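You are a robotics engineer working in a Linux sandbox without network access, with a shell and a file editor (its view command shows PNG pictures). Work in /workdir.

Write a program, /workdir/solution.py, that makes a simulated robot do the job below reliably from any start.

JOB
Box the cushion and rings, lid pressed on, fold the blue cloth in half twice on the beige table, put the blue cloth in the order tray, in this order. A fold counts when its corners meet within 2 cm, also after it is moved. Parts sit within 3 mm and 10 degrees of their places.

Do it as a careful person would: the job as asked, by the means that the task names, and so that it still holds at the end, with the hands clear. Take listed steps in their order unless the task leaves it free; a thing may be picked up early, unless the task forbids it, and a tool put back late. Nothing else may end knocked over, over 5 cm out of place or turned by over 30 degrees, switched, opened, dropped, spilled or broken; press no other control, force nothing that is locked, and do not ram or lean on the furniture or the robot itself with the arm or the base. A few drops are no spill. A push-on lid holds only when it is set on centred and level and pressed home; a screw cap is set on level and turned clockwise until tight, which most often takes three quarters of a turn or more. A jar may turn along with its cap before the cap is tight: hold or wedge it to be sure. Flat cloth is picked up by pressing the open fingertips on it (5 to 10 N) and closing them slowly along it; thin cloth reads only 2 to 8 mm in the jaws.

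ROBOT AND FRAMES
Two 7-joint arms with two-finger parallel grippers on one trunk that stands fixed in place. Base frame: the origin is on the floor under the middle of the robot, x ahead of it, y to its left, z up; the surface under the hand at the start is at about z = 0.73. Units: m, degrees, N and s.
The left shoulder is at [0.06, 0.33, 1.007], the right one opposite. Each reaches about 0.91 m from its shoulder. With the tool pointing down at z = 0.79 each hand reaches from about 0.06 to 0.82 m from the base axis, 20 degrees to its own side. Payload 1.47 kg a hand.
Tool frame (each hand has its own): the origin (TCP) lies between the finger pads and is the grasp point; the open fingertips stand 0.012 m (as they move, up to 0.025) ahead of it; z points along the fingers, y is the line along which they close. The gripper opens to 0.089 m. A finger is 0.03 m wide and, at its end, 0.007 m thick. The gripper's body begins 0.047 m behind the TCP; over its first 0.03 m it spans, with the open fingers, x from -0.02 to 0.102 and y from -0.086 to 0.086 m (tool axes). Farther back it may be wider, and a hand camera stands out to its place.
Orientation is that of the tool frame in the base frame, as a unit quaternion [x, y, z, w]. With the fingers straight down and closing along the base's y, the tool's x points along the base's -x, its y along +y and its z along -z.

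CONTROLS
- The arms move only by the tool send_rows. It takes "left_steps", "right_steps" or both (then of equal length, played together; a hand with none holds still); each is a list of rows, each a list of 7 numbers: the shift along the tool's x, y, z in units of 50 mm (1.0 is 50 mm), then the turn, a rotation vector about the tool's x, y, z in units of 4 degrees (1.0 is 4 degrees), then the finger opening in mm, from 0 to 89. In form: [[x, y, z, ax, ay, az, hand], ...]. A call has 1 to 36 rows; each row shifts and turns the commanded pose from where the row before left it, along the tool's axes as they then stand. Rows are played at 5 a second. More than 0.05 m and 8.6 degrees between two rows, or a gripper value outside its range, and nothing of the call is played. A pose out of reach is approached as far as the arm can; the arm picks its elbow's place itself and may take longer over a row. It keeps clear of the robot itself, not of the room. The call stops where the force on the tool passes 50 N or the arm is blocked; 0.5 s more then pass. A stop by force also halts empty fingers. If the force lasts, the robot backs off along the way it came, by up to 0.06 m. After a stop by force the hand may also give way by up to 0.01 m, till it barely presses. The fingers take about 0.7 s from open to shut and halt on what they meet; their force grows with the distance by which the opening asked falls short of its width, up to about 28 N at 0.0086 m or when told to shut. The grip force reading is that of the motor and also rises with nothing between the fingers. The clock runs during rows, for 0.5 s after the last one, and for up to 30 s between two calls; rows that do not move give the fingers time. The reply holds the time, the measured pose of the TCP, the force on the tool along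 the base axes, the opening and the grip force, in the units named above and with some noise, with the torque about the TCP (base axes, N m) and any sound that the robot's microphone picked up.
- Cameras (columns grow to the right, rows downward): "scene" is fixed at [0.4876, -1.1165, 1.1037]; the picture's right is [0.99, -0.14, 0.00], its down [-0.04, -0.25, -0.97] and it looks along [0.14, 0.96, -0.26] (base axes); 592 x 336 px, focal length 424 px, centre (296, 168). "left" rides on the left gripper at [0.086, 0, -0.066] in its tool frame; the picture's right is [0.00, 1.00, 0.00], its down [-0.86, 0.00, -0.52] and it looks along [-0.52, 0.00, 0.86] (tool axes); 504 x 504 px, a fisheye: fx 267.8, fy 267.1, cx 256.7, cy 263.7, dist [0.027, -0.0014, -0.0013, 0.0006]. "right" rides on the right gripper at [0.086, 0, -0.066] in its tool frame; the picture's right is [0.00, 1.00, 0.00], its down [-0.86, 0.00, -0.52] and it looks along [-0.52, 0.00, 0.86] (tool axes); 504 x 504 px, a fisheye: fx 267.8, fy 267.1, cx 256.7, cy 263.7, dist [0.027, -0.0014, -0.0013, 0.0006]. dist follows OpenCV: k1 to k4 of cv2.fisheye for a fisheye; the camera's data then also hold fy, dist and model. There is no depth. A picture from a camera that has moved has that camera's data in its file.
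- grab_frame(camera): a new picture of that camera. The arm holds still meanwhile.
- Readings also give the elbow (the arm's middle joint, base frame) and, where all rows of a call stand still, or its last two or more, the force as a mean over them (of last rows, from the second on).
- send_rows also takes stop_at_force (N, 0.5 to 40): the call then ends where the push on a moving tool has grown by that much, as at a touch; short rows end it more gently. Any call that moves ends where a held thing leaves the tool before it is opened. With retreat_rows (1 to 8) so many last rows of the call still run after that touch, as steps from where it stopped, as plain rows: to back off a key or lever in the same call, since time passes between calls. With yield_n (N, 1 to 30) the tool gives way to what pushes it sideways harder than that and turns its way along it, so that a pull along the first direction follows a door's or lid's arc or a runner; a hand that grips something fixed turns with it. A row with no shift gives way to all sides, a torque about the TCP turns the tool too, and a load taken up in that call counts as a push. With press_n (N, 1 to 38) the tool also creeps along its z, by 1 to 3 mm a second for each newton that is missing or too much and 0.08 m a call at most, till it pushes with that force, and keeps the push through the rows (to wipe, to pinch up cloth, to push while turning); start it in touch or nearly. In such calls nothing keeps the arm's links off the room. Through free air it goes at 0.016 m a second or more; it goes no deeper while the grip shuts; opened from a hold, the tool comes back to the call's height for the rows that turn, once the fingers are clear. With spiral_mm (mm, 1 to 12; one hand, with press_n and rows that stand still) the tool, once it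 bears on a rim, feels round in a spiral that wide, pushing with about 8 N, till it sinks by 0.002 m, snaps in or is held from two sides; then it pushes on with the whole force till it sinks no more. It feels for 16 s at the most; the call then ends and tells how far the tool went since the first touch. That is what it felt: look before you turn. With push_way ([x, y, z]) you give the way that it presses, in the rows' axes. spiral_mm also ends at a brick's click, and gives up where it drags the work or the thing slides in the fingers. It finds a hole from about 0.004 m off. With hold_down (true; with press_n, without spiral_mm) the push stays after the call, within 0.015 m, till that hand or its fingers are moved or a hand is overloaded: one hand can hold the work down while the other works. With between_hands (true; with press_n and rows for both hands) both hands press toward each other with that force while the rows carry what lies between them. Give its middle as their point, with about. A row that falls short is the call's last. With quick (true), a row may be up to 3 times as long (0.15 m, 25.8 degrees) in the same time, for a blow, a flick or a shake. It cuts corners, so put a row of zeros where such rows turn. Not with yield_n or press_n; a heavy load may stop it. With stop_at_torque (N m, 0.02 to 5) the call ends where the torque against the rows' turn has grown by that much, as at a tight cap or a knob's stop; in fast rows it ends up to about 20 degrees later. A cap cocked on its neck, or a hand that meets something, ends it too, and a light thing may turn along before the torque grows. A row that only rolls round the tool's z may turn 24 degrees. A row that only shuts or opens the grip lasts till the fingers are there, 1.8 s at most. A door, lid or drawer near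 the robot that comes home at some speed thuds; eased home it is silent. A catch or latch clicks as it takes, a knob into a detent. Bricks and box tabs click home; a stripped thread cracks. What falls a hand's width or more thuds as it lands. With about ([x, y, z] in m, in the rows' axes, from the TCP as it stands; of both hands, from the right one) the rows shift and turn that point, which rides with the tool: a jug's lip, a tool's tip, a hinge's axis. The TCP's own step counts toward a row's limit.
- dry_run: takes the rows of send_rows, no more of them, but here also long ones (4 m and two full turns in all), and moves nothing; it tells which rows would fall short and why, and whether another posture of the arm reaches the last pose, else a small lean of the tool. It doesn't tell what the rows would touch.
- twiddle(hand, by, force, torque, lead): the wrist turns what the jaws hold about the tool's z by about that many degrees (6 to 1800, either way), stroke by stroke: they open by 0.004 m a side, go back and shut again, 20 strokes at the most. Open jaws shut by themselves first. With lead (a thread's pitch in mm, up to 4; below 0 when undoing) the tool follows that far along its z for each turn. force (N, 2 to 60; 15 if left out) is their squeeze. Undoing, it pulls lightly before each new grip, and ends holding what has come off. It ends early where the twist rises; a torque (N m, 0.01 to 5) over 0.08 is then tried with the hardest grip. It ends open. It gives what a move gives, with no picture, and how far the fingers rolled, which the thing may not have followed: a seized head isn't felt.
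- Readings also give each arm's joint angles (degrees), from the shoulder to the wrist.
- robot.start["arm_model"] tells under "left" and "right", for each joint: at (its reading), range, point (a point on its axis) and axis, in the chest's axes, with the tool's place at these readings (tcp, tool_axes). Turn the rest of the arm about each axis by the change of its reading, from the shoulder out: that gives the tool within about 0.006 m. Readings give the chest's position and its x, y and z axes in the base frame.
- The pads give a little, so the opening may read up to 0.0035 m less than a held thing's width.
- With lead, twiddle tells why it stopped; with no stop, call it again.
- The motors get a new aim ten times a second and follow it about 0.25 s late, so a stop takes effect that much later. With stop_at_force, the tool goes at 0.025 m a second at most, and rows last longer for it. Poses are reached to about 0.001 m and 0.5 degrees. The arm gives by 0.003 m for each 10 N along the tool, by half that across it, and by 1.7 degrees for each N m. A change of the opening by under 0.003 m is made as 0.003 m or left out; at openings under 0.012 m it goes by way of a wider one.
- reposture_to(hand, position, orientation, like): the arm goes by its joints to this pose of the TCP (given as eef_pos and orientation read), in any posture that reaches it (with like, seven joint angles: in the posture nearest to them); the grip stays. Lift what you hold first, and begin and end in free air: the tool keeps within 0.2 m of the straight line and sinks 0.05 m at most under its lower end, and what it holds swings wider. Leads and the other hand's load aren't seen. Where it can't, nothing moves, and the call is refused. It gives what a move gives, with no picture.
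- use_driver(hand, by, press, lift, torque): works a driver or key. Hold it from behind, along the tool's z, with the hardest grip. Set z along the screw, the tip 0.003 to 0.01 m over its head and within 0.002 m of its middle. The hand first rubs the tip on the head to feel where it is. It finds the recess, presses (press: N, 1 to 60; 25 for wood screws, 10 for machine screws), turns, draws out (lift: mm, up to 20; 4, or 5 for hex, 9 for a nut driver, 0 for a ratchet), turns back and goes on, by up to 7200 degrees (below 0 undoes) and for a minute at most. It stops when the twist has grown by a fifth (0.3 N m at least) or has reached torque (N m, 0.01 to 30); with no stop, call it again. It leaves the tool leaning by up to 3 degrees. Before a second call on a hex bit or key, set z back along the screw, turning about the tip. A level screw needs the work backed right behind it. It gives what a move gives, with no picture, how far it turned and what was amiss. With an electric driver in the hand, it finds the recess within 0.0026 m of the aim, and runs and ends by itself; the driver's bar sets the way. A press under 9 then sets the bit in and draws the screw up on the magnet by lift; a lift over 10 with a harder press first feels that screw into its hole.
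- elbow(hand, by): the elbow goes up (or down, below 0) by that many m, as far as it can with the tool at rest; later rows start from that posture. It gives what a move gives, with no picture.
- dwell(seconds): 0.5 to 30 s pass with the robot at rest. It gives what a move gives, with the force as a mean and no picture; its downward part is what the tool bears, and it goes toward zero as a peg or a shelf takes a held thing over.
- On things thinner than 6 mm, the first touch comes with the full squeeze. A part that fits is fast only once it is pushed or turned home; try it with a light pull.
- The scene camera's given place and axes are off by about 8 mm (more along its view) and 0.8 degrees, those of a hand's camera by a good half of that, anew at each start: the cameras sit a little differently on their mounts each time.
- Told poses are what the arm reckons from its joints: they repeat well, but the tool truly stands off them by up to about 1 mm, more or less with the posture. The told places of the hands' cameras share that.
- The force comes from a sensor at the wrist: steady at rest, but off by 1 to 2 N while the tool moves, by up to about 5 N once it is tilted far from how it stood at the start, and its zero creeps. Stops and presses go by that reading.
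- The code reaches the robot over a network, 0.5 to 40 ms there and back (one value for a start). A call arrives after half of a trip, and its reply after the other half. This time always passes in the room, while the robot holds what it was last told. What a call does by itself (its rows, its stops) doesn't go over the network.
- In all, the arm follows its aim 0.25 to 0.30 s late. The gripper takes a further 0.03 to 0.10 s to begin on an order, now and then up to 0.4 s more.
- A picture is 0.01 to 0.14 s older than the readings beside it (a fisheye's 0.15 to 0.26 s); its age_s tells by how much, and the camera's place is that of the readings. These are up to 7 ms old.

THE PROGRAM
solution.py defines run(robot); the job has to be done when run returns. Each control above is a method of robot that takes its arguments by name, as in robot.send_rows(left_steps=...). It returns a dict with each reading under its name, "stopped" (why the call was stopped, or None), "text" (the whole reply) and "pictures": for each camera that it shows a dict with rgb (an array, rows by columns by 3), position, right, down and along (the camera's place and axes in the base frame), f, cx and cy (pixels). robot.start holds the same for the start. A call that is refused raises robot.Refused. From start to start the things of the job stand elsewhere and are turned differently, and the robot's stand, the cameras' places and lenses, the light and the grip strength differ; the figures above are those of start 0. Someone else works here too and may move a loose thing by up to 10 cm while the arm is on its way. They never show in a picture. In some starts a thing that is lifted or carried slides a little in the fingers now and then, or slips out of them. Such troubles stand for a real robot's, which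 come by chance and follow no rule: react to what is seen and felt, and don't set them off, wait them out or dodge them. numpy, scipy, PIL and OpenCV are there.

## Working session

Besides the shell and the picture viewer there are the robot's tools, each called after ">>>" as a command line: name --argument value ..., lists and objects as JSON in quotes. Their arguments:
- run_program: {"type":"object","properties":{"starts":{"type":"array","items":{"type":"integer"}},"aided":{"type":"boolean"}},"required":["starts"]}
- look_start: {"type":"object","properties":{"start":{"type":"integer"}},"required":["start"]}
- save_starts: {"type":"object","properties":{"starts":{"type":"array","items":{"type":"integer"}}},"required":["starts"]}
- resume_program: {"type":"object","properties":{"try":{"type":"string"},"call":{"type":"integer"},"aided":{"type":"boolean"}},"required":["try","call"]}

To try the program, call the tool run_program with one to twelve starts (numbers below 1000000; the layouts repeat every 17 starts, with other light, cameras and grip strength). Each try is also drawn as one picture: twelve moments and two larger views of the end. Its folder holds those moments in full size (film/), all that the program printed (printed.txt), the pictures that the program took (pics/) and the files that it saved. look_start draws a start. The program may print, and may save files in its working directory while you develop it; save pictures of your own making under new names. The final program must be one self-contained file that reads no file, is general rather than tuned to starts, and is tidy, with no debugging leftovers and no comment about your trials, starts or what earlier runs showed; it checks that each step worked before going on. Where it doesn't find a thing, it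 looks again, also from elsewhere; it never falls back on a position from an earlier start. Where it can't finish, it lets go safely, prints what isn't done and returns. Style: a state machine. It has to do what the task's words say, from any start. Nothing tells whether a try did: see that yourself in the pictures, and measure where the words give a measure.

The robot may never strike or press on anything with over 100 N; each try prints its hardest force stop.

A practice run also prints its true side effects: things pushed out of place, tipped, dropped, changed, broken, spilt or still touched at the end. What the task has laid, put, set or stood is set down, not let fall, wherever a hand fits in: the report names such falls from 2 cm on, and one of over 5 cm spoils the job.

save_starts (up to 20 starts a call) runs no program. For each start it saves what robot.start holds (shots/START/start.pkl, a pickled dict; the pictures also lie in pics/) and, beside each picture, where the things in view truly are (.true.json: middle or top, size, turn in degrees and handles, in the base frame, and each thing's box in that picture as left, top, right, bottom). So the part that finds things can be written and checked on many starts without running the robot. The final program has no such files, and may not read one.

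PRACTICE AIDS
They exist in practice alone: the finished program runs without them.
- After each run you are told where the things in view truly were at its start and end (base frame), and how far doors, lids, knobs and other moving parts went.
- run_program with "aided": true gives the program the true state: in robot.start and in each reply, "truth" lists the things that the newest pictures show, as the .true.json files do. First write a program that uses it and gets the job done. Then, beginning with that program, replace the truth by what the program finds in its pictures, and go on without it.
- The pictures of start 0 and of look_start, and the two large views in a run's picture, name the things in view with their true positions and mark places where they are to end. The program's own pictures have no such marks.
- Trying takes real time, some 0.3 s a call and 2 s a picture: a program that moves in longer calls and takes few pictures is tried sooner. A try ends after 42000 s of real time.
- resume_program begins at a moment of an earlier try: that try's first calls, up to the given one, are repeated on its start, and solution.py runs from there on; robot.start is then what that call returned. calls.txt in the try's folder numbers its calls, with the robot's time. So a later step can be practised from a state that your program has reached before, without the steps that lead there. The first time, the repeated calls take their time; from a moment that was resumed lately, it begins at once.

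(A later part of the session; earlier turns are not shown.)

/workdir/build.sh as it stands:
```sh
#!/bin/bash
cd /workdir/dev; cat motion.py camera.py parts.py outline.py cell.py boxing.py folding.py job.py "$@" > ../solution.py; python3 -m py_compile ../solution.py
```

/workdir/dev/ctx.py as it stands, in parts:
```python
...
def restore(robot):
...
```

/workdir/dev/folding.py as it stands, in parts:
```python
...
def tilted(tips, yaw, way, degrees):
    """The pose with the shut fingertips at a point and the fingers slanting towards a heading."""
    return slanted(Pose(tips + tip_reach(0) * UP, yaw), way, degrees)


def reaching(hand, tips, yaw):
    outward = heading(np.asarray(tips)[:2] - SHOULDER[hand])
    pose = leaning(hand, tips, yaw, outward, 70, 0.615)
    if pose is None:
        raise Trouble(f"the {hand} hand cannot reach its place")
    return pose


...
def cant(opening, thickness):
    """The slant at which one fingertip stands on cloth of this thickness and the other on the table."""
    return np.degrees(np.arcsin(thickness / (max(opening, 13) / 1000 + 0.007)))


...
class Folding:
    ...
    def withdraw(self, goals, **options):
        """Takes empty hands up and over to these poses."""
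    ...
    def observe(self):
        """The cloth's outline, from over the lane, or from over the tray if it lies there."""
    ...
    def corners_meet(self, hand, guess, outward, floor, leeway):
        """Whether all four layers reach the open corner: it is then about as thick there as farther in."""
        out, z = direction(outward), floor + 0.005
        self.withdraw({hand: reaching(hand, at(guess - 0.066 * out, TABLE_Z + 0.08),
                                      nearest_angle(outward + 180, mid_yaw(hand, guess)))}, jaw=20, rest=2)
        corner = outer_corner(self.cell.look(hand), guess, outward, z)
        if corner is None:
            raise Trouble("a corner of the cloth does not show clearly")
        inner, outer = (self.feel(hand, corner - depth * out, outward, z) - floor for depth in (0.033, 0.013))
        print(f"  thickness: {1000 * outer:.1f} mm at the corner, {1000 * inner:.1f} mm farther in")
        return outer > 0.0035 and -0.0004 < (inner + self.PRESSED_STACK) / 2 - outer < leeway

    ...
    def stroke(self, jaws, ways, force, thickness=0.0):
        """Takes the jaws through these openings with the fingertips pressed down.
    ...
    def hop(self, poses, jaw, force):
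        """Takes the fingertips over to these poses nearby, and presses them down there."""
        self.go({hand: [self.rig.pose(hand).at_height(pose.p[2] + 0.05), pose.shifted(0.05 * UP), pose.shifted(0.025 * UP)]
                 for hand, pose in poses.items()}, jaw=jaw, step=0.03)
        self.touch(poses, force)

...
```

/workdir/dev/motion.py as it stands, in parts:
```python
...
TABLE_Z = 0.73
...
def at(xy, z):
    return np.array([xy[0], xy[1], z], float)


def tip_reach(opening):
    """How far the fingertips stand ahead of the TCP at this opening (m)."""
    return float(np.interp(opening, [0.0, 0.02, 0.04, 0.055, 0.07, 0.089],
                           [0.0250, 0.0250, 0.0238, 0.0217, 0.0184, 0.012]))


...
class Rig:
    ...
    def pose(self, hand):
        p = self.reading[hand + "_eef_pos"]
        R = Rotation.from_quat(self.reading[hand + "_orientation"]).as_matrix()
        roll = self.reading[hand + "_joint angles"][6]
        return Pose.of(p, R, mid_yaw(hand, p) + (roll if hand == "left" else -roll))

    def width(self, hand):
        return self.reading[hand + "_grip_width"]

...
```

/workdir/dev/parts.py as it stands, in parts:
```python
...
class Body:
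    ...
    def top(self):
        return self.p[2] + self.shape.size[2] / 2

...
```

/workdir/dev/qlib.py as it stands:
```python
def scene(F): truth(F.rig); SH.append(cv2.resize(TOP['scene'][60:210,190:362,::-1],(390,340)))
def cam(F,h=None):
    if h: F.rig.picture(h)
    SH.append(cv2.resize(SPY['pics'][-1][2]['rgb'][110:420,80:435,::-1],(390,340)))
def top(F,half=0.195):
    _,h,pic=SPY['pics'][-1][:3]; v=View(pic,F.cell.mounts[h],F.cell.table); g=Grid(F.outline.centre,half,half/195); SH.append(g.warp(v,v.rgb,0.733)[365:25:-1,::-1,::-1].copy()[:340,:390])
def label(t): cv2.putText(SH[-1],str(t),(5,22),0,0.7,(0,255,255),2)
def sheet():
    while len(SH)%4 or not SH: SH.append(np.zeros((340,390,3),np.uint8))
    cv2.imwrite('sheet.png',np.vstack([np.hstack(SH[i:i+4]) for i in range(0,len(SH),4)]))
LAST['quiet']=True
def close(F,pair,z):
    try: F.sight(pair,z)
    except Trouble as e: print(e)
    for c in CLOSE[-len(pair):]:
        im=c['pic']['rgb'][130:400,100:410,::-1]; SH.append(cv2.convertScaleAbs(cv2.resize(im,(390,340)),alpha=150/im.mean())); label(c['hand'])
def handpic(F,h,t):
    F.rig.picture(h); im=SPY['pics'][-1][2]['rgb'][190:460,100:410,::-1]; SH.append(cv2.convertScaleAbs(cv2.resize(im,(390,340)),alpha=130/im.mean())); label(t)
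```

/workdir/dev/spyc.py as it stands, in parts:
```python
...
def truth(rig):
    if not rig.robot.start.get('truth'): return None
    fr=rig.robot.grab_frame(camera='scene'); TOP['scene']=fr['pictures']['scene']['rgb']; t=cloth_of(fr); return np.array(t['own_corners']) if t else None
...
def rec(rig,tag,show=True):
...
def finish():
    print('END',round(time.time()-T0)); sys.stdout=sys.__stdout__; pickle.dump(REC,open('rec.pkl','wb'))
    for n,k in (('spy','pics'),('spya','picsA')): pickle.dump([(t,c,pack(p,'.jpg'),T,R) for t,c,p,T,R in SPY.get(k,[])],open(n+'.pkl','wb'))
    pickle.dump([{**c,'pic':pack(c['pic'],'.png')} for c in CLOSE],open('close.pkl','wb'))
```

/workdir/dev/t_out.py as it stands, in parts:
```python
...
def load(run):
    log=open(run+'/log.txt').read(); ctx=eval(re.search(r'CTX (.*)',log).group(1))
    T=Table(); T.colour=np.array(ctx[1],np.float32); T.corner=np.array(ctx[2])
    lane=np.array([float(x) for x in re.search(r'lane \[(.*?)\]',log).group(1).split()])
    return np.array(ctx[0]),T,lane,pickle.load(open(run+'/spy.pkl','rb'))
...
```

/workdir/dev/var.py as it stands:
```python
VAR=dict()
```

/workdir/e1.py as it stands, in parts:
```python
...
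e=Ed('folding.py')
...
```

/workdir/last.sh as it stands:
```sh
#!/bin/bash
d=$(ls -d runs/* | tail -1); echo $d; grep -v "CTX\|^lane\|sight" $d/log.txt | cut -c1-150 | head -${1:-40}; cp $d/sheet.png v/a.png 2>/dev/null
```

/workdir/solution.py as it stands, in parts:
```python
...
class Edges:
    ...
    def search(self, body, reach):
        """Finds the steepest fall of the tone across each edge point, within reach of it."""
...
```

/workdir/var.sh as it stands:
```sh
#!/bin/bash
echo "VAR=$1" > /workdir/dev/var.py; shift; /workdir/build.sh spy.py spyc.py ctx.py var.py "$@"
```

```bash
cd /workdir; python3 - <<'EOF'
import glob,re
for d in sorted(glob.glob('runs/1[01]*')+glob.glob('runs/12*')):
    try: s=open(d+'/solution.py').read(); L=open(d+'/log.txt').read().split('\n')
    except: continue
    if 'PLEATS' not in s: continue
    out=[];k=0
    for i,l in enumerate(L):
        if l.startswith('draw out'):
            m=re.search(r'pinch l ([\d.]+)',' '.join(L[i+1:i+3])); out.append(f"{'ABC'[k%3]}{m[1] if m else '-'}"); k+=1
        elif l.startswith('first fold'): out.append('F1')
        elif l.startswith('second fold'): out.append('F2')
        elif l.startswith('open'): out.append('o')
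        elif 'trouble' in l: out.append('!')
    if k>1: print(d[5:],' '.join(out))
EOF
sed -n '/^class Outline/,$p' dev/outline.py | head -120
```

```text
121_start100 A2.4 o o F1 F2 ! B2.0 o C0.4 ! A6.0 o B2.4 o o F1 F2 ! F2 ! ! C1.6 o o !
121_start101 A3.2 o o ! o B2.2 o o !
121_start102 A1.5 ! B2.4 o F1 F2 ! C1.3 ! A1.5 ! B2.4 o C2.0 o A0.0 ! B1.5 ! C1.5 ! A0.0 ! B2.0 o o C2.0 o o !
121_start103 A2.7 o o B1.5 ! C1.5 ! A1.9 ! ! B1.9 o o F1 F2 ! C2.3 o o A0.0 ! B2.7 o C4.9 o o !
121_start104 A2.4 o o ! o F1 F2 ! B2.4 o o F1 F2 C2.4 o o F1 F2 A- !
121_start105 A2.2 o o o o B0.0 ! C0.0 ! A4.4 o B3.0 o C2.2 o A3.0 o o B1.9 o o C2.2 o ! o o A3.0 o B4.1 o !
121_start94 ! A2.5 o o ! o F1 F2 ! B0.0 ! C0.0 ! A4.3 o B1.4 ! C0.0 ! A4.7 o B0.0 ! C0.7 ! A7.6 o o ! o B1.4 ! C0.0 ! A0.0 ! !
121_start95 A3.1 o o F1 ! F1 F2 ! B2.4 o o F1 ! F1 ! F1 ! F1 ! F1 ! F1 ! F1 ! F1 ! F1 ! F1 ! F1 ! F1 !
121_start96 A2.7 o o ! F1 F2 ! ! B0.0 ! C0.0 ! A2.7 o B2.1 o C4.4 o o o o A3.6 o F1 !
121_start97 A2.3 o o B0.0 ! C0.0 ! A3.6 o B1.6 o o o o C26.5 ! A40.3 ! B2.3 ! C2.3 o o F1 A0.0 ! B0.0 ! C2.1 o o A3.9 o B1.6 o !
121_start98 A3.2 o B3.2 o C2.0 o o o F1 F2 ! A1.2 ! B0.9 ! C3.6 o A2.0 o B2.0 o C4.1 o A3.2 o o !
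121_start99 A2.5 o o F1 ! F1 ! F1 F2 ! B1.7 ! C2.0 o A2.8 o o F1 F2 ! B2.5 o o !
class Outline:
    """The cloth as seen from above. Its rim and its corners run anticlockwise."""

    def __init__(self, view, around):
        grid, z = Grid(around, 0.4, 0.001), TABLE_Z + 0.002
        mask = (grid.warp(view, cloth_pixels(view), z) > 0.5) & (view.table.depth(grid.points(z)) > -0.015)
        mask = ndimage.binary_fill_holes(largest(ndimage.binary_opening(mask, iterations=2)))
        self.cover = mask.sum() * grid.cell ** 2 / CLOTH_SIDE ** 2
        self.found = self.cover > 0.06
        if not self.found:
            return
        contour = max(cv2.findContours(mask.astype(np.uint8), cv2.RETR_EXTERNAL, cv2.CHAIN_APPROX_NONE)[0], key=len)
        self.rim = grid.to_xy(contour[:, 0])
        self.inside = grid.to_xy(np.argwhere(mask)[::3, ::-1])
        self.centre = self.inside.mean(0)
        vertices = grid.to_xy(cv2.approxPolyDP(contour, 0.004 / grid.cell, True)[:, 0])
        corners = [Corner(self.rim, np.argmin(np.linalg.norm(self.rim - p, axis=1))) for p in vertices]
        self.corners = [corner for corner in corners if corner.angle < 150]

    def inward(self, point, radius=0.045):
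        near = self.inside[np.linalg.norm(self.inside - point, axis=1) < radius]
        return unit((near.mean(0) if len(near) else self.centre) - point)

    def distance(self, point):
        return np.linalg.norm(self.rim - point, axis=1).min()

    def farthest(self, point):
        return self.rim[np.argmax(np.linalg.norm(self.rim - point, axis=1))]

    def hems(self):
        """Straight sides, each as a point and its inward direction for both ends.

        They run between two clean corners or, where there are none such, from one to a blunt corner.
        """
        clean = [corner for corner in self.corners if corner.clean]
        whole = [((a.p, a.inward), (b.p, b.inward)) for a in clean for b in clean
                 if abs(np.linalg.norm(b.p - a.p) - CLOTH_SIDE) < 0.035 and a.legs[0].way @ unit(b.p - a.p) > 0.98
                 and b.legs[1].way @ unit(a.p - b.p) > 0.98]
        return whole or [((a.p, a.inward), (a.p + leg.length * leg.way, unit(other.way - leg.way)))
                         for a in clean for leg, other in (a.legs, a.legs[::-1]) if 0.22 < leg.length < 0.32]


class Quad:
    """Four straight sides fitted to an outline, anticlockwise from the near right corner.

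    Its flaw is the greatest distance between it and the outline.
    """

    def __init__(self, outline):
        rim = outline.rim
        yaw = nearest_angle(long_side(rim)[3], 0, 90)
        marks = [np.argmax(rim @ direction(yaw + turn)) for turn in (225, 315, 45, 135)]
        normals, offsets = [], []
        for k in range(4):
            side = np.roll(rim, -marks[k], 0)[:max(8, (marks[(k + 1) % 4] - marks[k]) % len(rim))]
            side = side[len(side) // 12:len(side) - len(side) // 12]
            normals.append(np.linalg.svd(side - side.mean(0), full_matrices=False)[2][1])
            offsets.append(normals[-1] @ side.mean(0))
        self.corners = np.array([np.linalg.lstsq([normals[k - 1], normals[k]], [offsets[k - 1], offsets[k]],
                                                 rcond=None)[0] for k in range(4)])
        ends = np.roll(self.corners, -1, 0)
        self.middles, self.sides = (self.corners + ends) / 2, np.linalg.norm(ends - self.corners, axis=1)
        apart = np.linalg.norm(np.linspace(self.corners, ends, 120).reshape(-1, 1, 2) - rim[::2], axis=2)
        self.flaw = max(apart.min(0).max(), apart.min(1).max())

    def corner(self, k):
        """A corner and its outward heading."""
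        return self.corners[k], heading(sum(unit(self.corners[k] - self.corners[(k + step) % 4]) for step in (1, 3)))

    def measures(self, length, width, within, flaw=0.015):
        """Whether it is a rectangle of this size, length along x and width along y."""
        return self.flaw < flaw and np.abs(self.sides - (length, width, length, width)).max() < within


def corner_patch(view, guess, outward, z):
    """The cloth's mask round a corner, the two axes along which it is laid out, and its steps along them."""
    axes, steps = np.array([direction(outward - 45), direction(outward + 45)]), np.arange(-0.09, 0.05, 0.0005)
    points = guess + steps[:, None, None] * axes[0] + steps[None, :, None] * axes[1]
    mask = view.sample(cloth_pixels(view), view.project(np.insert(points, 2, z, axis=2))) > 0.5
    return largest(ndimage.binary_opening(mask, iterations=2)), axes, steps


def outer_corner(view, guess, outward, z):
    """The corner of the right angle that just encloses the corners of all layers; None if they do not show."""
    mask, axes, steps = corner_patch(view, guess, outward, z)
    points = steps[np.argwhere(mask)]
    points = points[points.min(1) > -0.035]
    return guess + points.max(0) @ axes if len(points) else None


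def close_corner(view, guess, outward, z):
    """Where two edges of the cloth meet near a guess, in a view from close by; None if they do not show."""
    mask, axes, steps = corner_patch(view, guess, outward, z)
    cell, cells = steps[1] - steps[0], np.argwhere(mask)
    tip = cells[np.argmax(cells.sum(1))] if len(cells) else np.zeros(2, int)
    if tip.min() < 0.04 / cell or tip.max() > len(steps) - 4:
        return None
    slopes, offsets = [], []
    for image, end in ((mask, tip[1]), (mask.T, tip[0])):
        along = np.arange(max(0, end - round(0.055 / cell)), end - round(0.008 / cell))
        edge = len(steps) - 0.5 - np.argmax(image[::-1, along], axis=0)
        slope = theilslopes(edge, along)[0]
        offset = np.median(edge - slope * along)
        if abs(slope) > 0.4 or np.median(np.abs(edge - slope * along - offset)) > 0.002 / cell:
            return None
        slopes.append(slope)
        offsets.append(offset)
    return guess + (steps[0] + cell * np.linalg.solve([[1, -slopes[0]], [-slopes[1], 1]], offsets)) @ axes


def mount_from_point(views, sightings, z):
    """The mounting error that makes a camera's sightings of one point agree."""
    pixels = [view.project(at(xy, z)) for view, xy in zip(views, sightings)]
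    doubt = spread(4, 4, 4, 0.5, 0.5, 0.5)

    def misses(trial):
        for view in views:
            view.remount(trial * doubt)
        places = np.array([view.on_plane(pixel, z)[:2] for view, pixel in zip(views, pixels)])
        return np.concatenate([(places - places.mean(0)).ravel() / 0.0007, trial])
```

```bash
cd /workdir; for s in 137_start134 132_start129 132_start119; do grep -B3 "trouble" runs/$s/log.txt | grep -E " pinch|trouble" | cut -c1-90; done; for s in 132_start120 132_start127; do grep -A6 "^turn strip" runs/$s/log.txt | grep -E "observe|draw" | cut -c1-120; done; sed -n 1,60p dev/outline.py | grep -n -A22 "^class Corner"; cat > f2f.py <<'EOF'
import re,cv2,numpy as np
ims=[]
for s in ('137_start134','132_start129','132_start119'):
    L=open(f'runs/{s}/log.txt').read().split('\n'); n=0
    for i,l in enumerate(L):
        m=re.search(r'top(\d+)',l)
        if m: n=int(m[1])
        if l[:1].isalpha(): st=l
        if 'trouble' in l and st.endswith(' fold') and st!='check fold':
            im=cv2.resize(cv2.imread(f'runs/{s}/top{n:02d}.png'),(312,288)); cv2.putText(im,s[-3:]+l[10:40],(0,280),0,0.5,(0,0,255),1); ims.append(im)
ims+=[np.zeros_like(ims[0])]*(-len(ims)%6)
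cv2.imwrite('v/a.png',np.vstack([np.hstack(ims[i:i+6]) for i in range(0,len(ims),6)]))
EOF
python3 f2f.py
```

```text
  trouble: the cloth's corners do not meet
  trouble: a corner of the cloth does not show clearly
  trouble: a corner of the cloth does not show clearly
  trouble: a corner of the cloth does not show clearly
  trouble: a corner of the cloth does not show clearly
 983.2 pinch r 9.6mm 27N r@[615, 115] lean 2 cant 1
  trouble: time cap
  trouble: the cloth's corners no longer meet
  trouble: a corner of the cloth does not show clearly
  trouble: a corner of the cloth does not show clearly
  trouble: a corner of the cloth does not show clearly
  trouble: a corner of the cloth does not show clearly
1596.8   second pinched  1,7,0 268,-11,15 267,-11,31 slid 4,6
1596.8 pinch l 4.0mm 28N r 2.7mm 28N
  trouble: a layer stayed behind
1662.2   second pinched  0,-8,1 272,-17,32 271,-19,16 slid 2,1
1662.2 pinch l 3.6mm 11N r 2.4mm 27N
  trouble: a layer stayed behind
 220.1 pinch l 1.5mm 27N l@[330, 165] lean 1 cant 1
  trouble: the cloth is not between the fingers
 321.0 pinch r 1.5mm 28N r@[485, -50] lean 0 cant 0
  trouble: the cloth is not between the fingers
  trouble: the cloth's corners do not meet
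 794.7 pinch l 0.0mm 23N l@[562, -30] lean 1 cant -0
  trouble: the cloth is not between the fingers
  trouble: a corner of the cloth does not show clearly
  trouble: a corner of the cloth does not show clearly
  trouble: a corner of the cloth does not show clearly
 685.0 observe top10 cover 0.54 true [17, 308, 13, 310] quad [319, 151, 307, 157] flaw 11
1406.0 observe top26 cover 0.51 true [14, 270, 9, 275] quad [278, 154, 302, 157] flaw 14
draw out
1666.3 observe top32 cover 0.50 true [252, 19, 255, 11] quad [265, 157, 301, 160] flaw 14
draw out
1644.2 observe top33 cover 0.56 true [301, 35, 300, 24] quad [316, 156, 323, 157] flaw 16
draw out
29:class Corner:
30-    """A vertex of the outline, with the straight legs on both its sides."""
31-
32-    def __init__(self, rim, index):
33-        rim = np.roll(rim, -index, 0)
34-        self.p = rim[0]
35-        self.legs = first, second = Leg(rim), Leg(np.roll(rim[::-1], 1, 0))
36-        self.inward = unit(first.way + second.way)
37-        self.angle = (heading(second.way) - heading(first.way)) % 360
38-        self.sharp = False
39-        if 55 < self.angle < 125:
40-            share = np.linalg.solve(np.stack([first.way, -second.way], 1), second.origin - first.origin)[0]
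41-            meet = first.origin + share * first.way
42-            away = np.linalg.norm(rim - meet, axis=1)
43-            self.sharp = away.min() < np.interp(min(first.length, second.length), [0.06, 0.14], [0.009, 0.02])
44-            if self.sharp:
45-                self.p = meet if away.min() < 0.009 else rim[np.argmin(away)]
46-
47-    @property
48-    def clean(self):
49-        """Whether it looks like one of the cloth's own corners, lying flat."""
50-        return self.sharp and abs(self.angle - 90) < 13 and min(leg.length for leg in self.legs) > 0.05
51-
```

View /workdir/v/a.png

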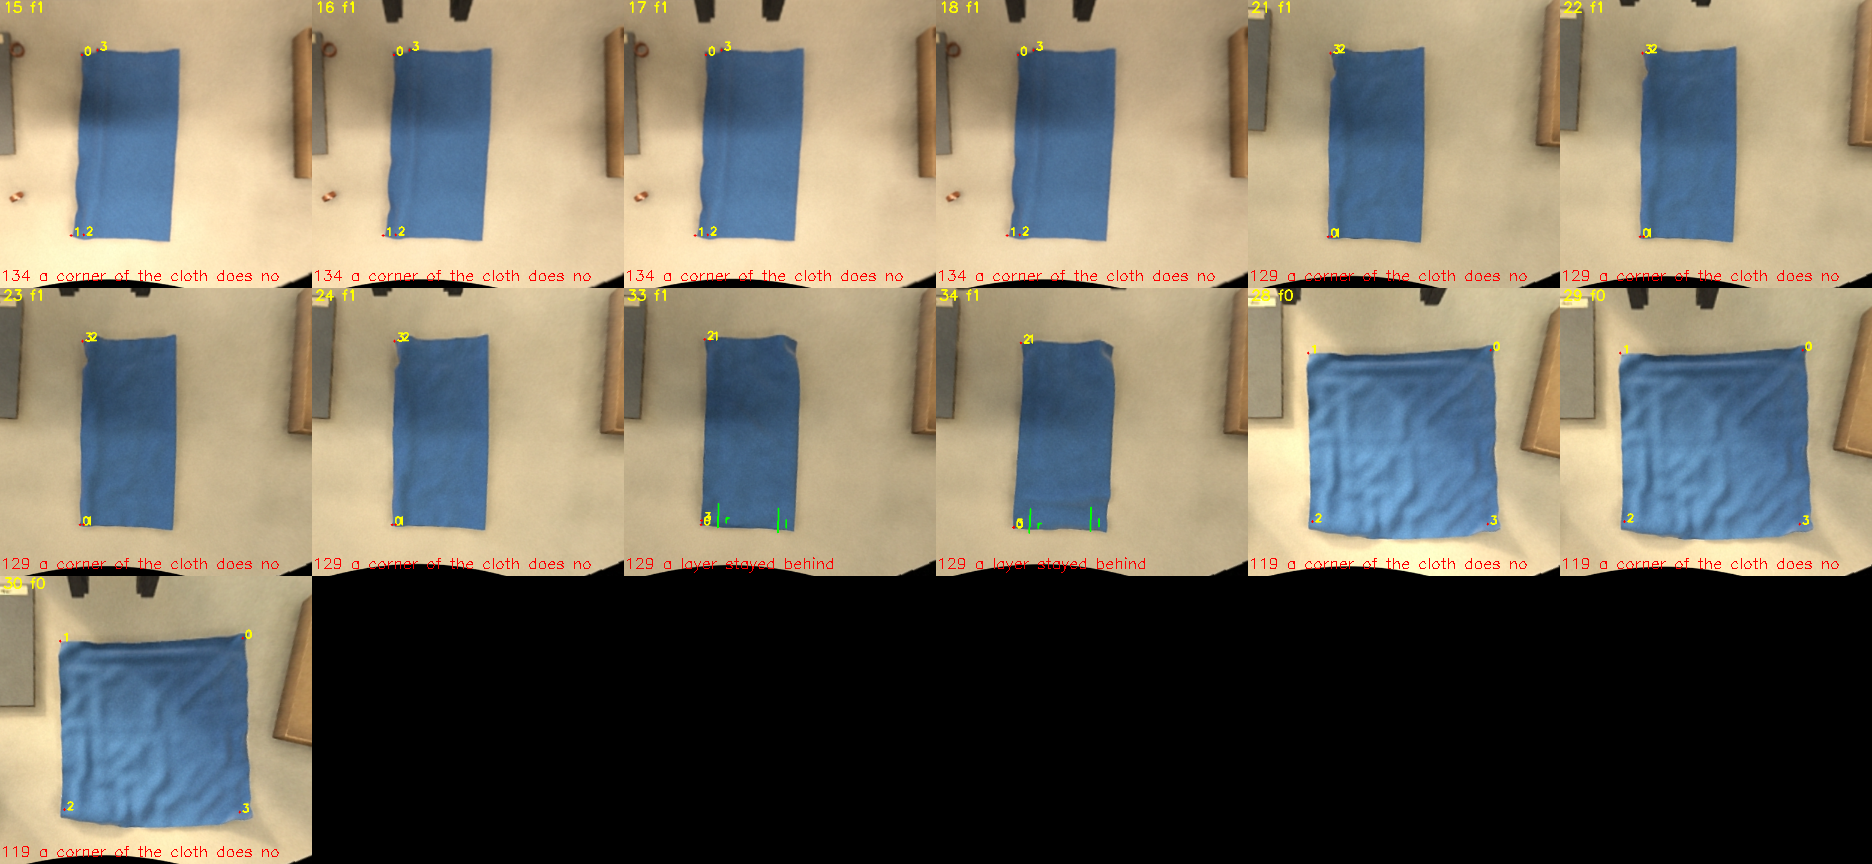

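```bash
cd /workdir; cat > ld.py <<'EOF'
import pickle,glob,sys,numpy as np
mm=lambda v:','.join(str(int(round(x*1000))) for x in v)
for st in ('first_fold','second_fold'):
  print(st)
  for d in sorted(glob.glob(f'runs/{sys.argv[1]}_*')):
    R=[r for r in pickle.load(open(d+'/rec.pkl','rb')) if r['state']==st]; CL=pickle.load(open(d+'/close.pkl','rb'))
    for i,r in enumerate(R):
        if r['tag']!='landed': continue
        p=R[i-1]; b=R[i-2]; dr=R[i+1]; e=[x for x in R[i:i+9] if x['tag']=='ironed' and x['t']<r['t']+70][-1]
        P=r['pairs']; items=list(zip(('right','left'),P)) if st=='first_fold' else [('right',P[1]),('right',P[2])]
        o=[]
        for h,(a,t) in items:
            s=[c for c in CL if c['hand']==h and r['t']-14<c['t']<r['t']]; sg=' '.join('-' if c['r'] is None else mm(c['r']-r['C'][a,:2]) for c in s)
            o.append(f"grip {mm((b['C'][t]-p['tips'][h]+p['C'][a]-b['C'][a])[:2])} z{mm([b['C'][t,2]-.731])} sg[{sg}] tip {mm((r['tips'][h]-r['C'][a])[:2])} bz{mm([r['C'][a,2]-.731])} c {mm(r['C'][t]-r['tips'][h])} end {mm(e['C'][t]-e['C'][a])}")
        print(d[-3:],' | '.join(o))
EOF
python3 ld.py 137
```

```text
first_fold
130 grip 39,-32 z0 sg[-5,7 -2,8] tip 46,33 bz5 c 8,-18,-3 end 10,-4,24 | grip 47,27 z2 sg[- -] tip 14,-12 bz24 c 3,26,2 end 1,-2,4
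132 grip 38,-31 z5 sg[3,-2 1,-1] tip 48,25 bz0 c -4,-21,11 end 3,-1,4 | grip 40,24 z0 sg[1,-1 1,-2] tip 46,-31 bz2 c 3,25,3 end 6,-2,13
133 grip 44,-26 z0 sg[2,0 2,0] tip 46,31 bz4 c 8,-27,3 end 4,-2,9 | grip 41,31 z1 sg[- -] tip 24,3 bz19 c 0,24,4 end -12,17,10
134 grip 29,-13 z0 sg[-1,-1 -1,1] tip 44,31 bz3 c 0,-24,9 end 12,8,16 | grip 43,31 z0 sg[1,2 2,3] tip 49,-22 bz0 c -5,11,26 end 6,4,5
134 grip 39,-24 z14 sg[7,3 0,3 -1,4] tip 39,38 bz6 c 15,-26,7 end -23,0,-1 | grip 37,32 z0 sg[-7,2 -4,3 -4,1] tip 46,-19 bz12 c -2,23,1 end -25,-10,3
135 grip 50,-28 z12 sg[3,0 1,-1] tip 43,33 bz3 c -1,-21,19 end 7,8,3 | grip 39,29 z3 sg[-10,-8 -] tip 40,-30 bz23 c 0,27,3 end -10,-11,-5
136 grip 40,-31 z0 sg[6,0 3,-1] tip 51,24 bz0 c -3,-26,12 end 22,-15,26 | grip 44,23 z12 sg[-2,1 -2,0] tip 43,-31 bz6 c -5,25,17 end 8,-27,-5
136 grip 43,-29 z0 sg[-9,0 -5,0] tip 42,26 bz13 c -3,-21,11 end 0,2,3 | grip 33,22 z4 sg[-4,-1 -1,-2] tip 43,-32 bz3 c -3,15,14 end 9,-9,15
138 grip 55,-34 z8 sg[-12,-10 -12,-4] tip 34,26 bz19 c -2,-18,13 end -6,4,0 | grip 44,22 z12 sg[2,3 2,1] tip 48,-26 bz0 c -2,27,14 end 2,2,4
139 grip 43,-21 z1 sg[-6,-1 -4,0] tip 38,33 bz9 c 5,-27,14 end -10,10,1 | grip 34,30 z0 sg[-9,2 -2,6] tip 48,-17 bz19 c -4,22,8 end -20,-3,6
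140 grip 37,-32 z3 sg[2,0 2,1] tip 48,29 bz1 c -1,-26,5 end -2,3,9 | grip 35,27 z0 sg[4,-1 3,-2] tip 49,-30 bz6 c 0,25,4 end 9,7,13
140 grip 40,-22 z3 sg[-7,5 -6,6 -5,7] tip 41,35 bz11 c 4,-29,4 end -15,6,-1 | grip 38,30 z13 sg[12,0 6,0 4,1] tip 50,-27 bz0 c -6,19,22 end -12,-2,0
141 grip 51,-37 z2 sg[2,0 0,0] tip 45,30 bz0 c 16,-24,-5 end 1,0,5 | grip 41,4 z0 sg[-9,0 -4,-1] tip 43,-27 bz18 c -6,28,21 end -8,-6,15
second_fold
130 grip 49,-13 z26 sg[-1,-1 0,0 0,0] tip 47,25 bz8 c -2,-18,19 end -28,-16,8 | grip 47,-25 z2 sg[-1,-1 0,0 0,0] tip 47,25 bz8 c 0,-17,18 end -18,-17,4
132 grip 31,-18 z6 sg[-2,-3 -1,-3] tip 47,21 bz2 c -3,-24,14 end 10,-5,16 | grip 32,-20 z0 sg[-2,-3 -1,-3] tip 47,21 bz2 c 1,-26,3 end 19,-18,15
133 grip 43,-21 z11 sg[-22,-10 -21,-11] tip 28,13 bz5 c -2,-25,11 end -14,-10,16 | grip 41,-25 z2 sg[-22,-10 -21,-11] tip 28,13 bz5 c 0,-27,3 end -4,-15,14
134 grip 32,-10 z18 sg[-1,-3 -2,-2] tip 48,21 bz0 c -7,-22,25 end 16,-10,0 | grip 40,-23 z2 sg[-1,-3 -2,-2] tip 48,21 bz0 c -3,-14,15 end 22,-13,6
135 grip 47,-32 z5 sg[-16,-3 -14,-3] tip 39,22 bz8 c 0,-23,9 end 8,-3,3 | grip 52,-17 z12 sg[-16,-3 -14,-3] tip 39,22 bz8 c -8,-1,28 end 12,16,5
136 grip 41,-28 z9 sg[2,-1 1,0] tip 51,24 bz3 c -1,-27,13 end 7,-2,17 | grip 41,-29 z4 sg[2,-1 1,0] tip 51,24 bz3 c 2,-27,3 end 20,-7,16
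138 grip 38,-32 z10 sg[-5,-2 -4,-2] tip 45,22 bz0 c -5,-1,25 end -3,5,11 | grip 40,-28 z10 sg[-5,-2 -4,-2] tip 45,22 bz0 c -5,-8,19 end 12,8,9
140 grip 38,-28 z9 sg[-2,-2 -4,-3] tip 45,22 bz1 c -7,-21,26 end -2,-6,5 | grip 41,-27 z0 sg[-2,-2 -4,-3] tip 45,22 bz1 c 0,-23,1 end 5,-6,18
140 grip 41,-24 z8 sg[-5,-8 -5,-9] tip 44,12 bz0 c -5,-22,33 end -1,-17,5 | grip 48,-10 z8 sg[-5,-8 -5,-9] tip 44,12 bz0 c -3,-14,14 end 5,-11,8
141 grip 38,-19 z6 sg[1,-10 -1,-7] tip 49,16 bz0 c -3,-23,13 end 10,-11,12 | grip 37,-21 z0 sg[1,-10 -1,-7] tip 49,16 bz0 c 1,-27,0 end 24,-16,20
```

```bash
cd /workdir; grep -n -A4 "^def tip_reach" dev/motion.py; grep -n -A8 "def press" dev/motion.py; cat > dev/q43.py <<'EOF'
def run(robot):
    job=restore(robot); F=job.folding; rig=F.rig
    try:
        F.outline=F.observe(); c=F.outline.centre; h='right'
        F.withdraw({h:reaching(h,at(c,F.CLEAR_Z),90)},jaw=22)
        def show(t):
            p=rig.pose(h); w=rig.width(h); T=[p.p+tip_reach(w)*p.R[:,2]+s*(w/2+.0035)*p.R[:,1] for s in(1,-1)]; T.sort(key=lambda q:-q[0])
            print(t,'w',mm(w),'F',np.round(rig.force(h),1),'M',rig.reading[h+'_moment'],'pin',np.round((T[0]-at(c,TABLE_Z))[::2]*1000,1),'mov',np.round((T[1]-at(c,TABLE_Z))[::2]*1000,1),'cloth',mm((truth(rig)-C0).mean(0)[:2]))
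        for gap,force,mode in ((0.006,5,'static'),(0.006,5,'one'),(0.003,5,'one'),(0.0015,5,'one'),(0.004,12,'one')):
            C0=truth(rig); F.hop({h:tilted(at(c,TABLE_Z+0.001),90,180,cant(22,gap))},22,force); show(f'== {gap} {force} {mode}')
            if mode=='static':
                snd0=rig.send; rig.send=lambda r,**k:snd0(r)
                for a,b in ((22,44),(44,66),(66,78),(78,89)): F.stroke(np.linspace(a,b,4)[1:],{h:180},force,gap); show(b)
                rig.send=snd0
            else: F.stroke(np.linspace(22,89,10)[1:],{h:180},force,gap); show('end')
    except Trouble as e: print('TROUBLE',e)
    finally: finish()
EOF
./var.sh "dict()" qlib.py q43.py
```

```text
53:def tip_reach(opening):
54-    """How far the fingertips stand ahead of the TCP at this opening (m)."""
55-    return float(np.interp(opening, [0.0, 0.02, 0.04, 0.055, 0.07, 0.089],
56-                           [0.0250, 0.0250, 0.0238, 0.0217, 0.0184, 0.012]))
57-
223:    def press(self, hands, force, rows, **options):
224-        """Pushes along the tools with this force for so many rows."""
225-        return self.send({hand: [[0, 0, 0, 0, 0, 0, self.jaw[hand]]] * rows for hand in hands},
226-                         press_n=force, **options)
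227-
228-    def shut(self, hand, opening=0.0):
229-        """Shuts the jaws towards an opening (mm), again if they stall with a weak grip."""
230-        for _ in range(3):
231-            self.set_jaws([hand], opening)
```

>>> resume_program --try "127_start92" --call 514 --aided true

```text
start 92: the program ran to its end; ended at 915 s after 45 calls; force stops 0; side effects: care cloth is still touched; picture: runs/138_start92/film.png
truly, at the start (base frame, m): ring box middle [0.479, -0.032, 0.738], turned 5.0 degrees; ring cushion middle [0.529, -0.284, 0.747], turned -161.0 degrees; copper ring middle [0.385, -0.2, 0.75], turned -110.0 degrees; copper ring middle [0.526, -0.119, 0.741], turned -130.0 degrees; copper ring middle [0.311, -0.214, 0.75], turned 80.0 degrees; ring box lid middle [0.51, -0.215, 0.751], turned 177.0 degrees; blue cloth middle [0.482, 0.215, 0.746], its own corners [[0.531, 0.117, 0.731], [0.491, 0.215, 0.731], [0.406, 0.355, 0.731], [0.553, 0.213, 0.731]], 26% lying open; beige table top [0.646, 0.152, 0.73], turned 90.0 degrees; order tray top [0.44, 0.492, 0.734], turned -105.0 degrees; grey work board middle [0.38, -0.213, 0.737], turned -84.0 degrees; order tray middle [0.44, 0.492, 0.744], turned -105.0 degrees
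truly, at the end (base frame, m): ring box middle [0.692, -0.252, 0.738], turned -2.0 degrees; ring box lid middle [0.692, -0.252, 0.762], turned 178.0 degrees; blue cloth middle [0.515, 0.15, 0.733], its own corners [[0.376, 0.31, 0.735], [0.376, 0.003, 0.737], [0.662, -0.002, 0.731], [0.663, 0.298, 0.735]], 88% lying open; beige table top [0.646, 0.152, 0.73], turned 90.0 degrees; order tray top [0.44, 0.492, 0.734], turned -105.0 degrees; order tray middle [0.44, 0.492, 0.744], turned -105.0 degrees; grey work board middle [0.38, -0.214, 0.737], turned -84.0 degrees; black work board middle [0.686, -0.143, 0.516], turned -90.0 degrees
```

```bash
cd /workdir; ./last.sh
```

```text
runs/138_start92
 874.3 observe top1 cover 1.06 true [300, 310, 308, 309] quad [310, 313, 303, 306] flaw 10
== 0.006 5 static w 22 F [-0.1 -0.3  3.5] M [-0.05, -0.12, 0.01] pin [15.3  1.4] mov [-13.1   7.3] cloth [0, 0]
44 w 44 F [0.5 0.9 4.3] M [-0.06, -0.08, 0.04] pin [14.4  1.8] mov [-36.8   7.6] cloth [1, 0]
66 w 66 F [1.1 0.1 4.5] M [-0.07, -0.19, 0.02] pin [15.7  1.5] mov [-57.    7.4] cloth [1, -1]
78 w 79 F [0.2 0.4 3.8] M [0.0, -0.17, 0.04] pin [15.4  1.7] mov [-70.2   7.4] cloth [1, -1]
89 w 89 F [1.1 0.4 3.9] M [-0.03, -0.22, 0.03] pin [14.4  1.3] mov [-81.1   6.6] cloth [1, -1]
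== 0.006 5 one w 22 F [0.  0.1 3.4] M [-0.12, -0.06, 0.03] pin [14.   1.6] mov [-14.4   7.5] cloth [-1, 0]
end w 89 F [1.1 0.2 3.4] M [-0.05, -0.13, 0.0] pin [12.1  1.4] mov [-83.4   7.2] cloth [-1, -1]
== 0.003 5 one w 22 F [-0.1  0.1  3.2] M [-0.08, -0.1, 0.02] pin [14.4  1.4] mov [-14.    4.2] cloth [-8, 0]
end w 89 F [ 0.3 -0.1  2.8] M [-0.07, -0.23, -0.01] pin [13.5  1.4] mov [-82.2   3.6] cloth [-8, 0]
== 0.0015 5 one w 22 F [-0.4 -0.6  3.9] M [-0.02, -0.07, 0.0] pin [16.2  1.3] mov [-12.2   2.7] cloth [-1, 0]
end w 89 F [1.1 0.1 3.7] M [-0.03, -0.14, 0.0] pin [15.9  1.4] mov [-79.8   2.4] cloth [-1, 1]
== 0.004 12 one w 23 F [ 1.  -0.5  6.8] M [-0.06, -0.15, 0.03] pin [17.2 -0.4] mov [-12.3   3.3] cloth [-1, 0]
end w 91 F [ 2.3 -0.5  9.1] M [-0.05, -0.12, 0.03] pin [16.5 -6.8] mov [-81.1  -3.4] cloth [-13, 1]
END 103
```

```bash
cd /workdir; cat > ld2.py <<'EOF'
import pickle,glob,sys,numpy as np
mm=lambda v:','.join(str(int(round(x*1000))) for x in v)
for st in ('first_fold','second_fold'):
  for d in sorted(glob.glob(f'runs/{sys.argv[1]}_*')):
    R=[r for r in pickle.load(open(d+'/rec.pkl','rb')) if r['state']==st]
    for i,r in enumerate(R):
        if r['tag']!='dropped': continue
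        P=r['pairs']; items=list(zip(('right','left'),P)) if st=='first_fold' else [('right',P[2])]
        for h,(a,t) in items:
            o=[]
            for k in (1,3,5):
                p,s,e=R[i+k-1:i+k+2]; o.append(f"{mm([s['C'][a,0]-p['C'][a,0]]):>4}{mm([e['C'][a,0]-s['C'][a,0]]):>4} z{mm([s['tips'][h][2]+.013-.73]):>3} top {mm((s['C'][t]-s['C'][a])[::2]):>7}")
            print(d[-3:],st[0],h[0],f"{mm((r['C'][t]-r['C'][a])[::2]):>7} |",' | '.join(o))
EOF
python3 ld2.py 137
```

```text
130 f r   29,28 |   -4   0 z  3 top   23,26 |  -17  -4 z  4 top   -5,13 |  -14   0 z  3 top    4,20
130 f l    14,2 |   -1   2 z  5 top     3,3 |   -1  -1 z  4 top     4,5 |   -3  -1 z  3 top     1,5
132 f r   33,20 |  -10   3 z  5 top   17,10 |  -22   1 z  4 top     6,5 |   -4   2 z  3 top     2,0
132 f l    66,1 |    0  -2 z  4 top   26,14 |   -1  -1 z  4 top    9,15 |    0  -2 z  2 top     2,1
133 f r   30,25 |   -2  -1 z  4 top    6,12 |    0  -1 z  4 top    5,10 |    1  -2 z  3 top     4,9
133 f l    20,3 |   -8  -1 z  4 top   19,12 |    3  -2 z  4 top  -10,14 |   -1   0 z  3 top  -14,-2
134 f r   26,12 |   -1  -1 z  4 top   24,11 |   -9  -2 z  4 top    -5,9 |    0   0 z  3 top    -3,1
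134 f l    10,7 |    0   0 z  5 top     6,8 |    0  -2 z  3 top     6,8 |    0   0 z  3 top     6,5
134 f r    75,3 |   -3  -2 z  4 top   -4,17 |   -9  -3 z  4 top  -18,-5 |  -10   1 z  2 top  -21,-3
134 f l   62,-9 |   -2   0 z  4 top  -24,-5 |   -5   0 z  4 top   -25,7 |    0  -1 z  3 top   -25,3
135 f r    26,6 |    3  -2 z  4 top     8,0 |    1  -2 z  4 top    10,1 |  -20  -1 z  3 top     5,1
135 f l   -4,-7 |   -7  -1 z  4 top   -5,-6 |  -28   1 z  4 top    -6,6 |   -3   0 z  4 top   -9,-3
136 f r   31,13 |   -1  -1 z  4 top   32,15 |   -1  -1 z  4 top   25,15 |  -32   5 z  4 top   34,17
136 f l     7,0 |    0   0 z  5 top     5,1 |    0   0 z  5 top     1,1 |   -4 -16 z  4 top   -3,-3
136 f r    35,4 |   -6  -1 z  4 top   16,-3 |  -15   3 z  4 top     0,2 |   -4   2 z  3 top     0,1
136 f l    16,8 |    0  -2 z  5 top    13,6 |   -1  -1 z  5 top    11,8 |    3  -2 z  4 top    -2,2
138 f r    43,1 |  -11   3 z  4 top    3,-4 |  -20  -7 z  4 top   -6,-7 |  -10   3 z  3 top    -4,1
138 f l   43,23 |   -2  -1 z  5 top   13,11 |   -3  -1 z  5 top     2,5 |    1   0 z  4 top     0,1
139 f r   12,15 |  -16   0 z  4 top   -15,5 |    3  -2 z  4 top  -15,-1 |   -6  -2 z  5 top   -13,2
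139 f l   -3,13 |    4  -1 z  5 top   -4,14 |  -21  -3 z  4 top   -20,6 |    5   0 z  3 top   -20,5
140 f r    45,2 |   -8   0 z  4 top   42,10 |    2   0 z  4 top     2,7 |    0  -1 z  3 top    -1,1
140 f l   60,17 |    1  -1 z  4 top   22,12 |   -7  -3 z  4 top    -3,7 |  -12  -9 z  3 top    4,11
140 f r   56,-6 |    0  -1 z  4 top    -6,8 |    0  -1 z  4 top  -15,-8 |    1  -2 z  3 top  -17,-3
140 f l    -2,4 |   -2  -1 z  4 top    -4,0 |   -4  -1 z  4 top   -15,0 |    2   0 z  3 top   -14,0
141 f r   51,13 |   -5  -1 z  5 top   28,15 |    4   0 z  5 top     0,4 |    0  -2 z  4 top     2,4
141 f l    2,13 |   -5  -1 z  4 top    2,19 |  -11  -3 z  3 top   -9,14 |    1  -1 z  3 top   -10,3
130 s r   29,42 |  -20  -2 z  2 top   -19,4 |  -16  -2 z  7 top   -16,4 |   -1   0 z  6 top   -18,4
132 s r   32,20 |   -4  -1 z  7 top   28,17 |  -23  -1 z  7 top   15,18 |   -1  -1 z  6 top    13,3
133 s r   10,19 |    4   0 z  6 top   -5,11 |   -2   0 z  7 top   -3,15 |   -1   0 z  6 top   -4,14
134 s r   22,16 |    1  -1 z  7 top    21,7 |   -3   0 z  7 top    22,7 |    1   0 z  5 top    22,7
135 s r   14,20 |   -9   1 z  7 top    11,2 |   -3   0 z  7 top     9,9 |   -2   0 z  5 top    13,5
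136 s r   31,23 |   -6  -1 z  7 top   26,20 |   -1  -1 z  8 top   20,18 |    0   0 z  5 top   20,16
138 s r   20,15 |    0  -1 z  7 top    16,6 |   -1  -1 z  7 top    17,9 |  -24  -3 z  6 top    12,5
140 s r   19,25 |   -4  -2 z  7 top   14,23 |  -18  -1 z  7 top    0,12 |   -1  -1 z  5 top    4,17
140 s r   24,21 |   -2  -2 z  8 top     8,8 |   -3  -1 z  8 top     5,9 |   -1  -1 z  5 top     4,8
141 s r   38,23 |    7  -2 z  7 top   19,17 |    1  -2 z  6 top   25,21 |    0   0 z  6 top   24,20
```

```bash
cd /workdir; for d in runs/132_* runs/137_*; do grep -q "^deliver" $d/log.txt && { echo ${d:14}; grep -E "MEET|delive (before|pinched|dropped|final)|thickness" $d/log.txt | cut -c3-100 | grep -B2 -A5 "delive before"; }; done | sed 's/ mm at the corner//;s/ mm farther in//;s/  */ /g'
```

```text
118
thickness: 4.1, 4.8
 MEET r True XY 15>13 3D 21>13 9,8 -3,3 0,10 4,2 dz 3
18.6 delive before -8,3,5 -13,-2,10 -3,-6,16 XY 13 3D 17
42.2 delive pinched -4,5,11 -6,-3,17 7,-8,18 XY 17 3D 21
56.3 delive dropped -1,5,8 -2,0,9 14,-7,14 XY 20 3D 21
56.3 delive final -1,5,8 -2,0,9 14,-7,14 XY 20 3D 21
thickness: 4.2, 4.7
 MEET l True XY 20>18 3D 21>18 2,4 -1,8 14,-1 0,3 dz 3
119
thickness: 3.2, 5.0
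 MEET r False XY 24>25 3D 32>27 7,0 1,3 7,23 25,9 dz 12
18.3 delive before 6,-2,1 26,5,20 5,20,3 XY 26 3D 33
40.1 delive pinched 5,-3,1 29,4,21 6,20,4 XY 29 3D 36
52.7 delive dropped 0,-4,0 24,-5,18 6,20,2 XY 30 3D 34
52.7 delive final 0,-4,0 24,-5,18 6,20,2 XY 30 3D 34
thickness: 4.6, 5.3
 MEET l True XY 30>26 3D 34>26 0,1 -2,5 2,25 22,8 dz 3
125
thickness: 4.5, 4.8
 MEET r True XY 10>9 3D 15>9 9,0 1,4 2,5 6,1 dz 3
12.5 delive before -8,3,2 -8,5,4 0,0,14 XY 9 3D 15
34.3 delive pinched -10,4,2 -8,7,3 2,2,17 XY 12 3D 19
46.4 delive dropped -10,1,2 -9,5,3 -2,0,9 XY 10 3D 11
46.4 delive final -10,1,2 -9,5,3 -2,0,9 XY 10 3D 11
thickness: 4.4, 4.8
 MEET l True XY 11>11 3D 12>11 10,-3 0,-4 1,0 6,-4 dz 3
126
thickness: 3.8, 4.7
 MEET r True XY 13>11 3D 24>11 7,1 -1,5 6,11 -2,3 dz 5
54.1 delive before -9,4,4 -8,7,15 -1,12,19 XY 12 3D 22
74.7 delive pinched -8,4,6 -5,8,16 5,10,20 XY 14 3D 23
88.6 delive dropped -7,6,6 -2,15,15 6,11,17 XY 16 3D 22
88.6 delive final -7,6,6 -2,15,15 6,11,17 XY 16 3D 22
thickness: 4.1, 4.5
 MEET l True XY 16>12 3D 22>13 7,-3 0,1 4,9 10,8 dz 3
128
thickness: 3.5, 4.4
 MEET r True XY 24>23 3D 24>23 15,0 -3,13 6,5 14,5 dz 1
51.6 delive before -2,4,0 -18,15,2 -8,4,8 XY 23 3D 24
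73.6 delive pinched -2,4,0 -17,14,4 -4,3,8 XY 22 3D 22
85.4 delive dropped -7,6,2 -15,18,4 -4,8,6 XY 23 3D 24
85.4 delive final -7,6,2 -15,18,4 -4,8,6 XY 23 3D 24
129
thickness: 3.8, 4.5
 MEET r True XY 14>10 3D 25>10 8,9 2,6 8,8 8,-1 dz 3
90.4 delive before 0,-2,2 -6,-4,3 3,-11,15 XY 11 3D 19
14.5 delive pinched 2,-1,1 -4,-4,3 16,-11,11 XY 21 3D 23
28.0 delive dropped 4,0,0 3,-1,2 26,-15,10 XY 30 3D 31
28.0 delive final 4,0,0 3,-1,2 26,-15,10 XY 30 3D 31
thickness: 3.4, 4.7
 MEET l False XY 30>31 3D 31>33 0,10 6,9 5,10 28,-3 dz 13
thickness: 3.9, 4.5
 MEET r True XY 11>12 3D 13>12 10,10 9,2 1,2 5,2 dz 2
10.5 delive before -1,-7,0 -9,-7,0 -6,-8,8 XY 11 3D 13
31.7 delive pinched 0,-7,0 -8,-7,0 -4,-8,5 XY 11 3D 11
44.4 delive dropped -7,-1,0 -13,-2,0 -4,-4,7 XY 13 3D 13
44.4 delive final -7,-1,0 -13,-2,0 -4,-4,7 XY 13 3D 13
thickness: 4.3, 4.7
 MEET l True XY 13>13 3D 13>13 14,3 7,1 1,0 9,-1 dz 3
133
thickness: 3.9, 4.9
 MEET r True XY 20>21 3D 23>21 1,4 17,2 18,16 0,6 dz 2
10.9 delive before -17,-11,8 -14,-9,15 -3,-13,12 XY 20 3D 22
32.0 delive pinched -17,-11,9 -12,-9,17 -2,-13,13 XY 20 3D 23
44.9 delive dropped -21,-6,11 -16,2,18 -6,-4,12 XY 22 3D 25
44.9 delive final -21,-6,11 -16,2,18 -6,-4,12 XY 22 3D 25
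thickness: 3.6, 5.1
 MEET l False XY 22>23 3D 25>23 3,5 16,8 7,18 24,13 dz 1
136
thickness: 3.5, 4.5
 MEET r True XY 21>20 3D 27>20 4,6 2,7 5,4 22,2 dz 1
21.4 delive before 5,2,13 5,-2,15 19,-6,12 XY 20 3D 23
43.6 delive pinched 8,4,13 8,-3,17 24,-7,14 XY 25 3D 29
56.0 delive dropped 7,2,7 7,-1,10 18,0,9 XY 18 3D 20
56.0 delive final 7,2,7 7,-1,10 18,0,9 XY 18 3D 20
thickness: 3.7, 4.9
 MEET l False XY 18>19 3D 20>19 9,1 2,1 8,0 22,-2 dz 1
138
thickness: 4.5, 4.6
 MEET r True XY 16>17 3D 17>17 4,5 2,5 1,9 17,13 dz 3
44.2 delive before -3,0,2 -4,4,8 13,7,8 XY 17 3D 18
66.2 delive pinched -1,0,2 -1,1,7 19,7,7 XY 21 3D 22
78.7 delive dropped 2,6,3 4,6,10 29,12,7 XY 31 3D 32
78.7 delive final 2,6,3 4,6,10 29,12,7 XY 31 3D 32
thickness: 3.2, 4.7
 MEET l False XY 31>30 3D 32>31 4,1 4,7 6,6 29,17 dz 6
140
thickness: 4.0, 4.9
 MEET r True XY 14>12 3D 22>12 6,10 6,3 0,13 7,5 dz 3
73.1 delive before -6,5,1 -2,-7,3 3,-5,13 XY 13 3D 18
96.9 delive pinched -4,6,7 0,-7,12 12,-5,15 XY 19 3D 21
10.0 delive dropped -2,8,5 2,2,8 16,7,12 XY 18 3D 22
10.0 delive final -2,8,5 2,2,8 16,7,12 XY 18 3D 22
thickness: 3.4, 4.6
 MEET l False XY 18>19 3D 22>19 3,0 1,7 6,1 20,8 dz 2
```

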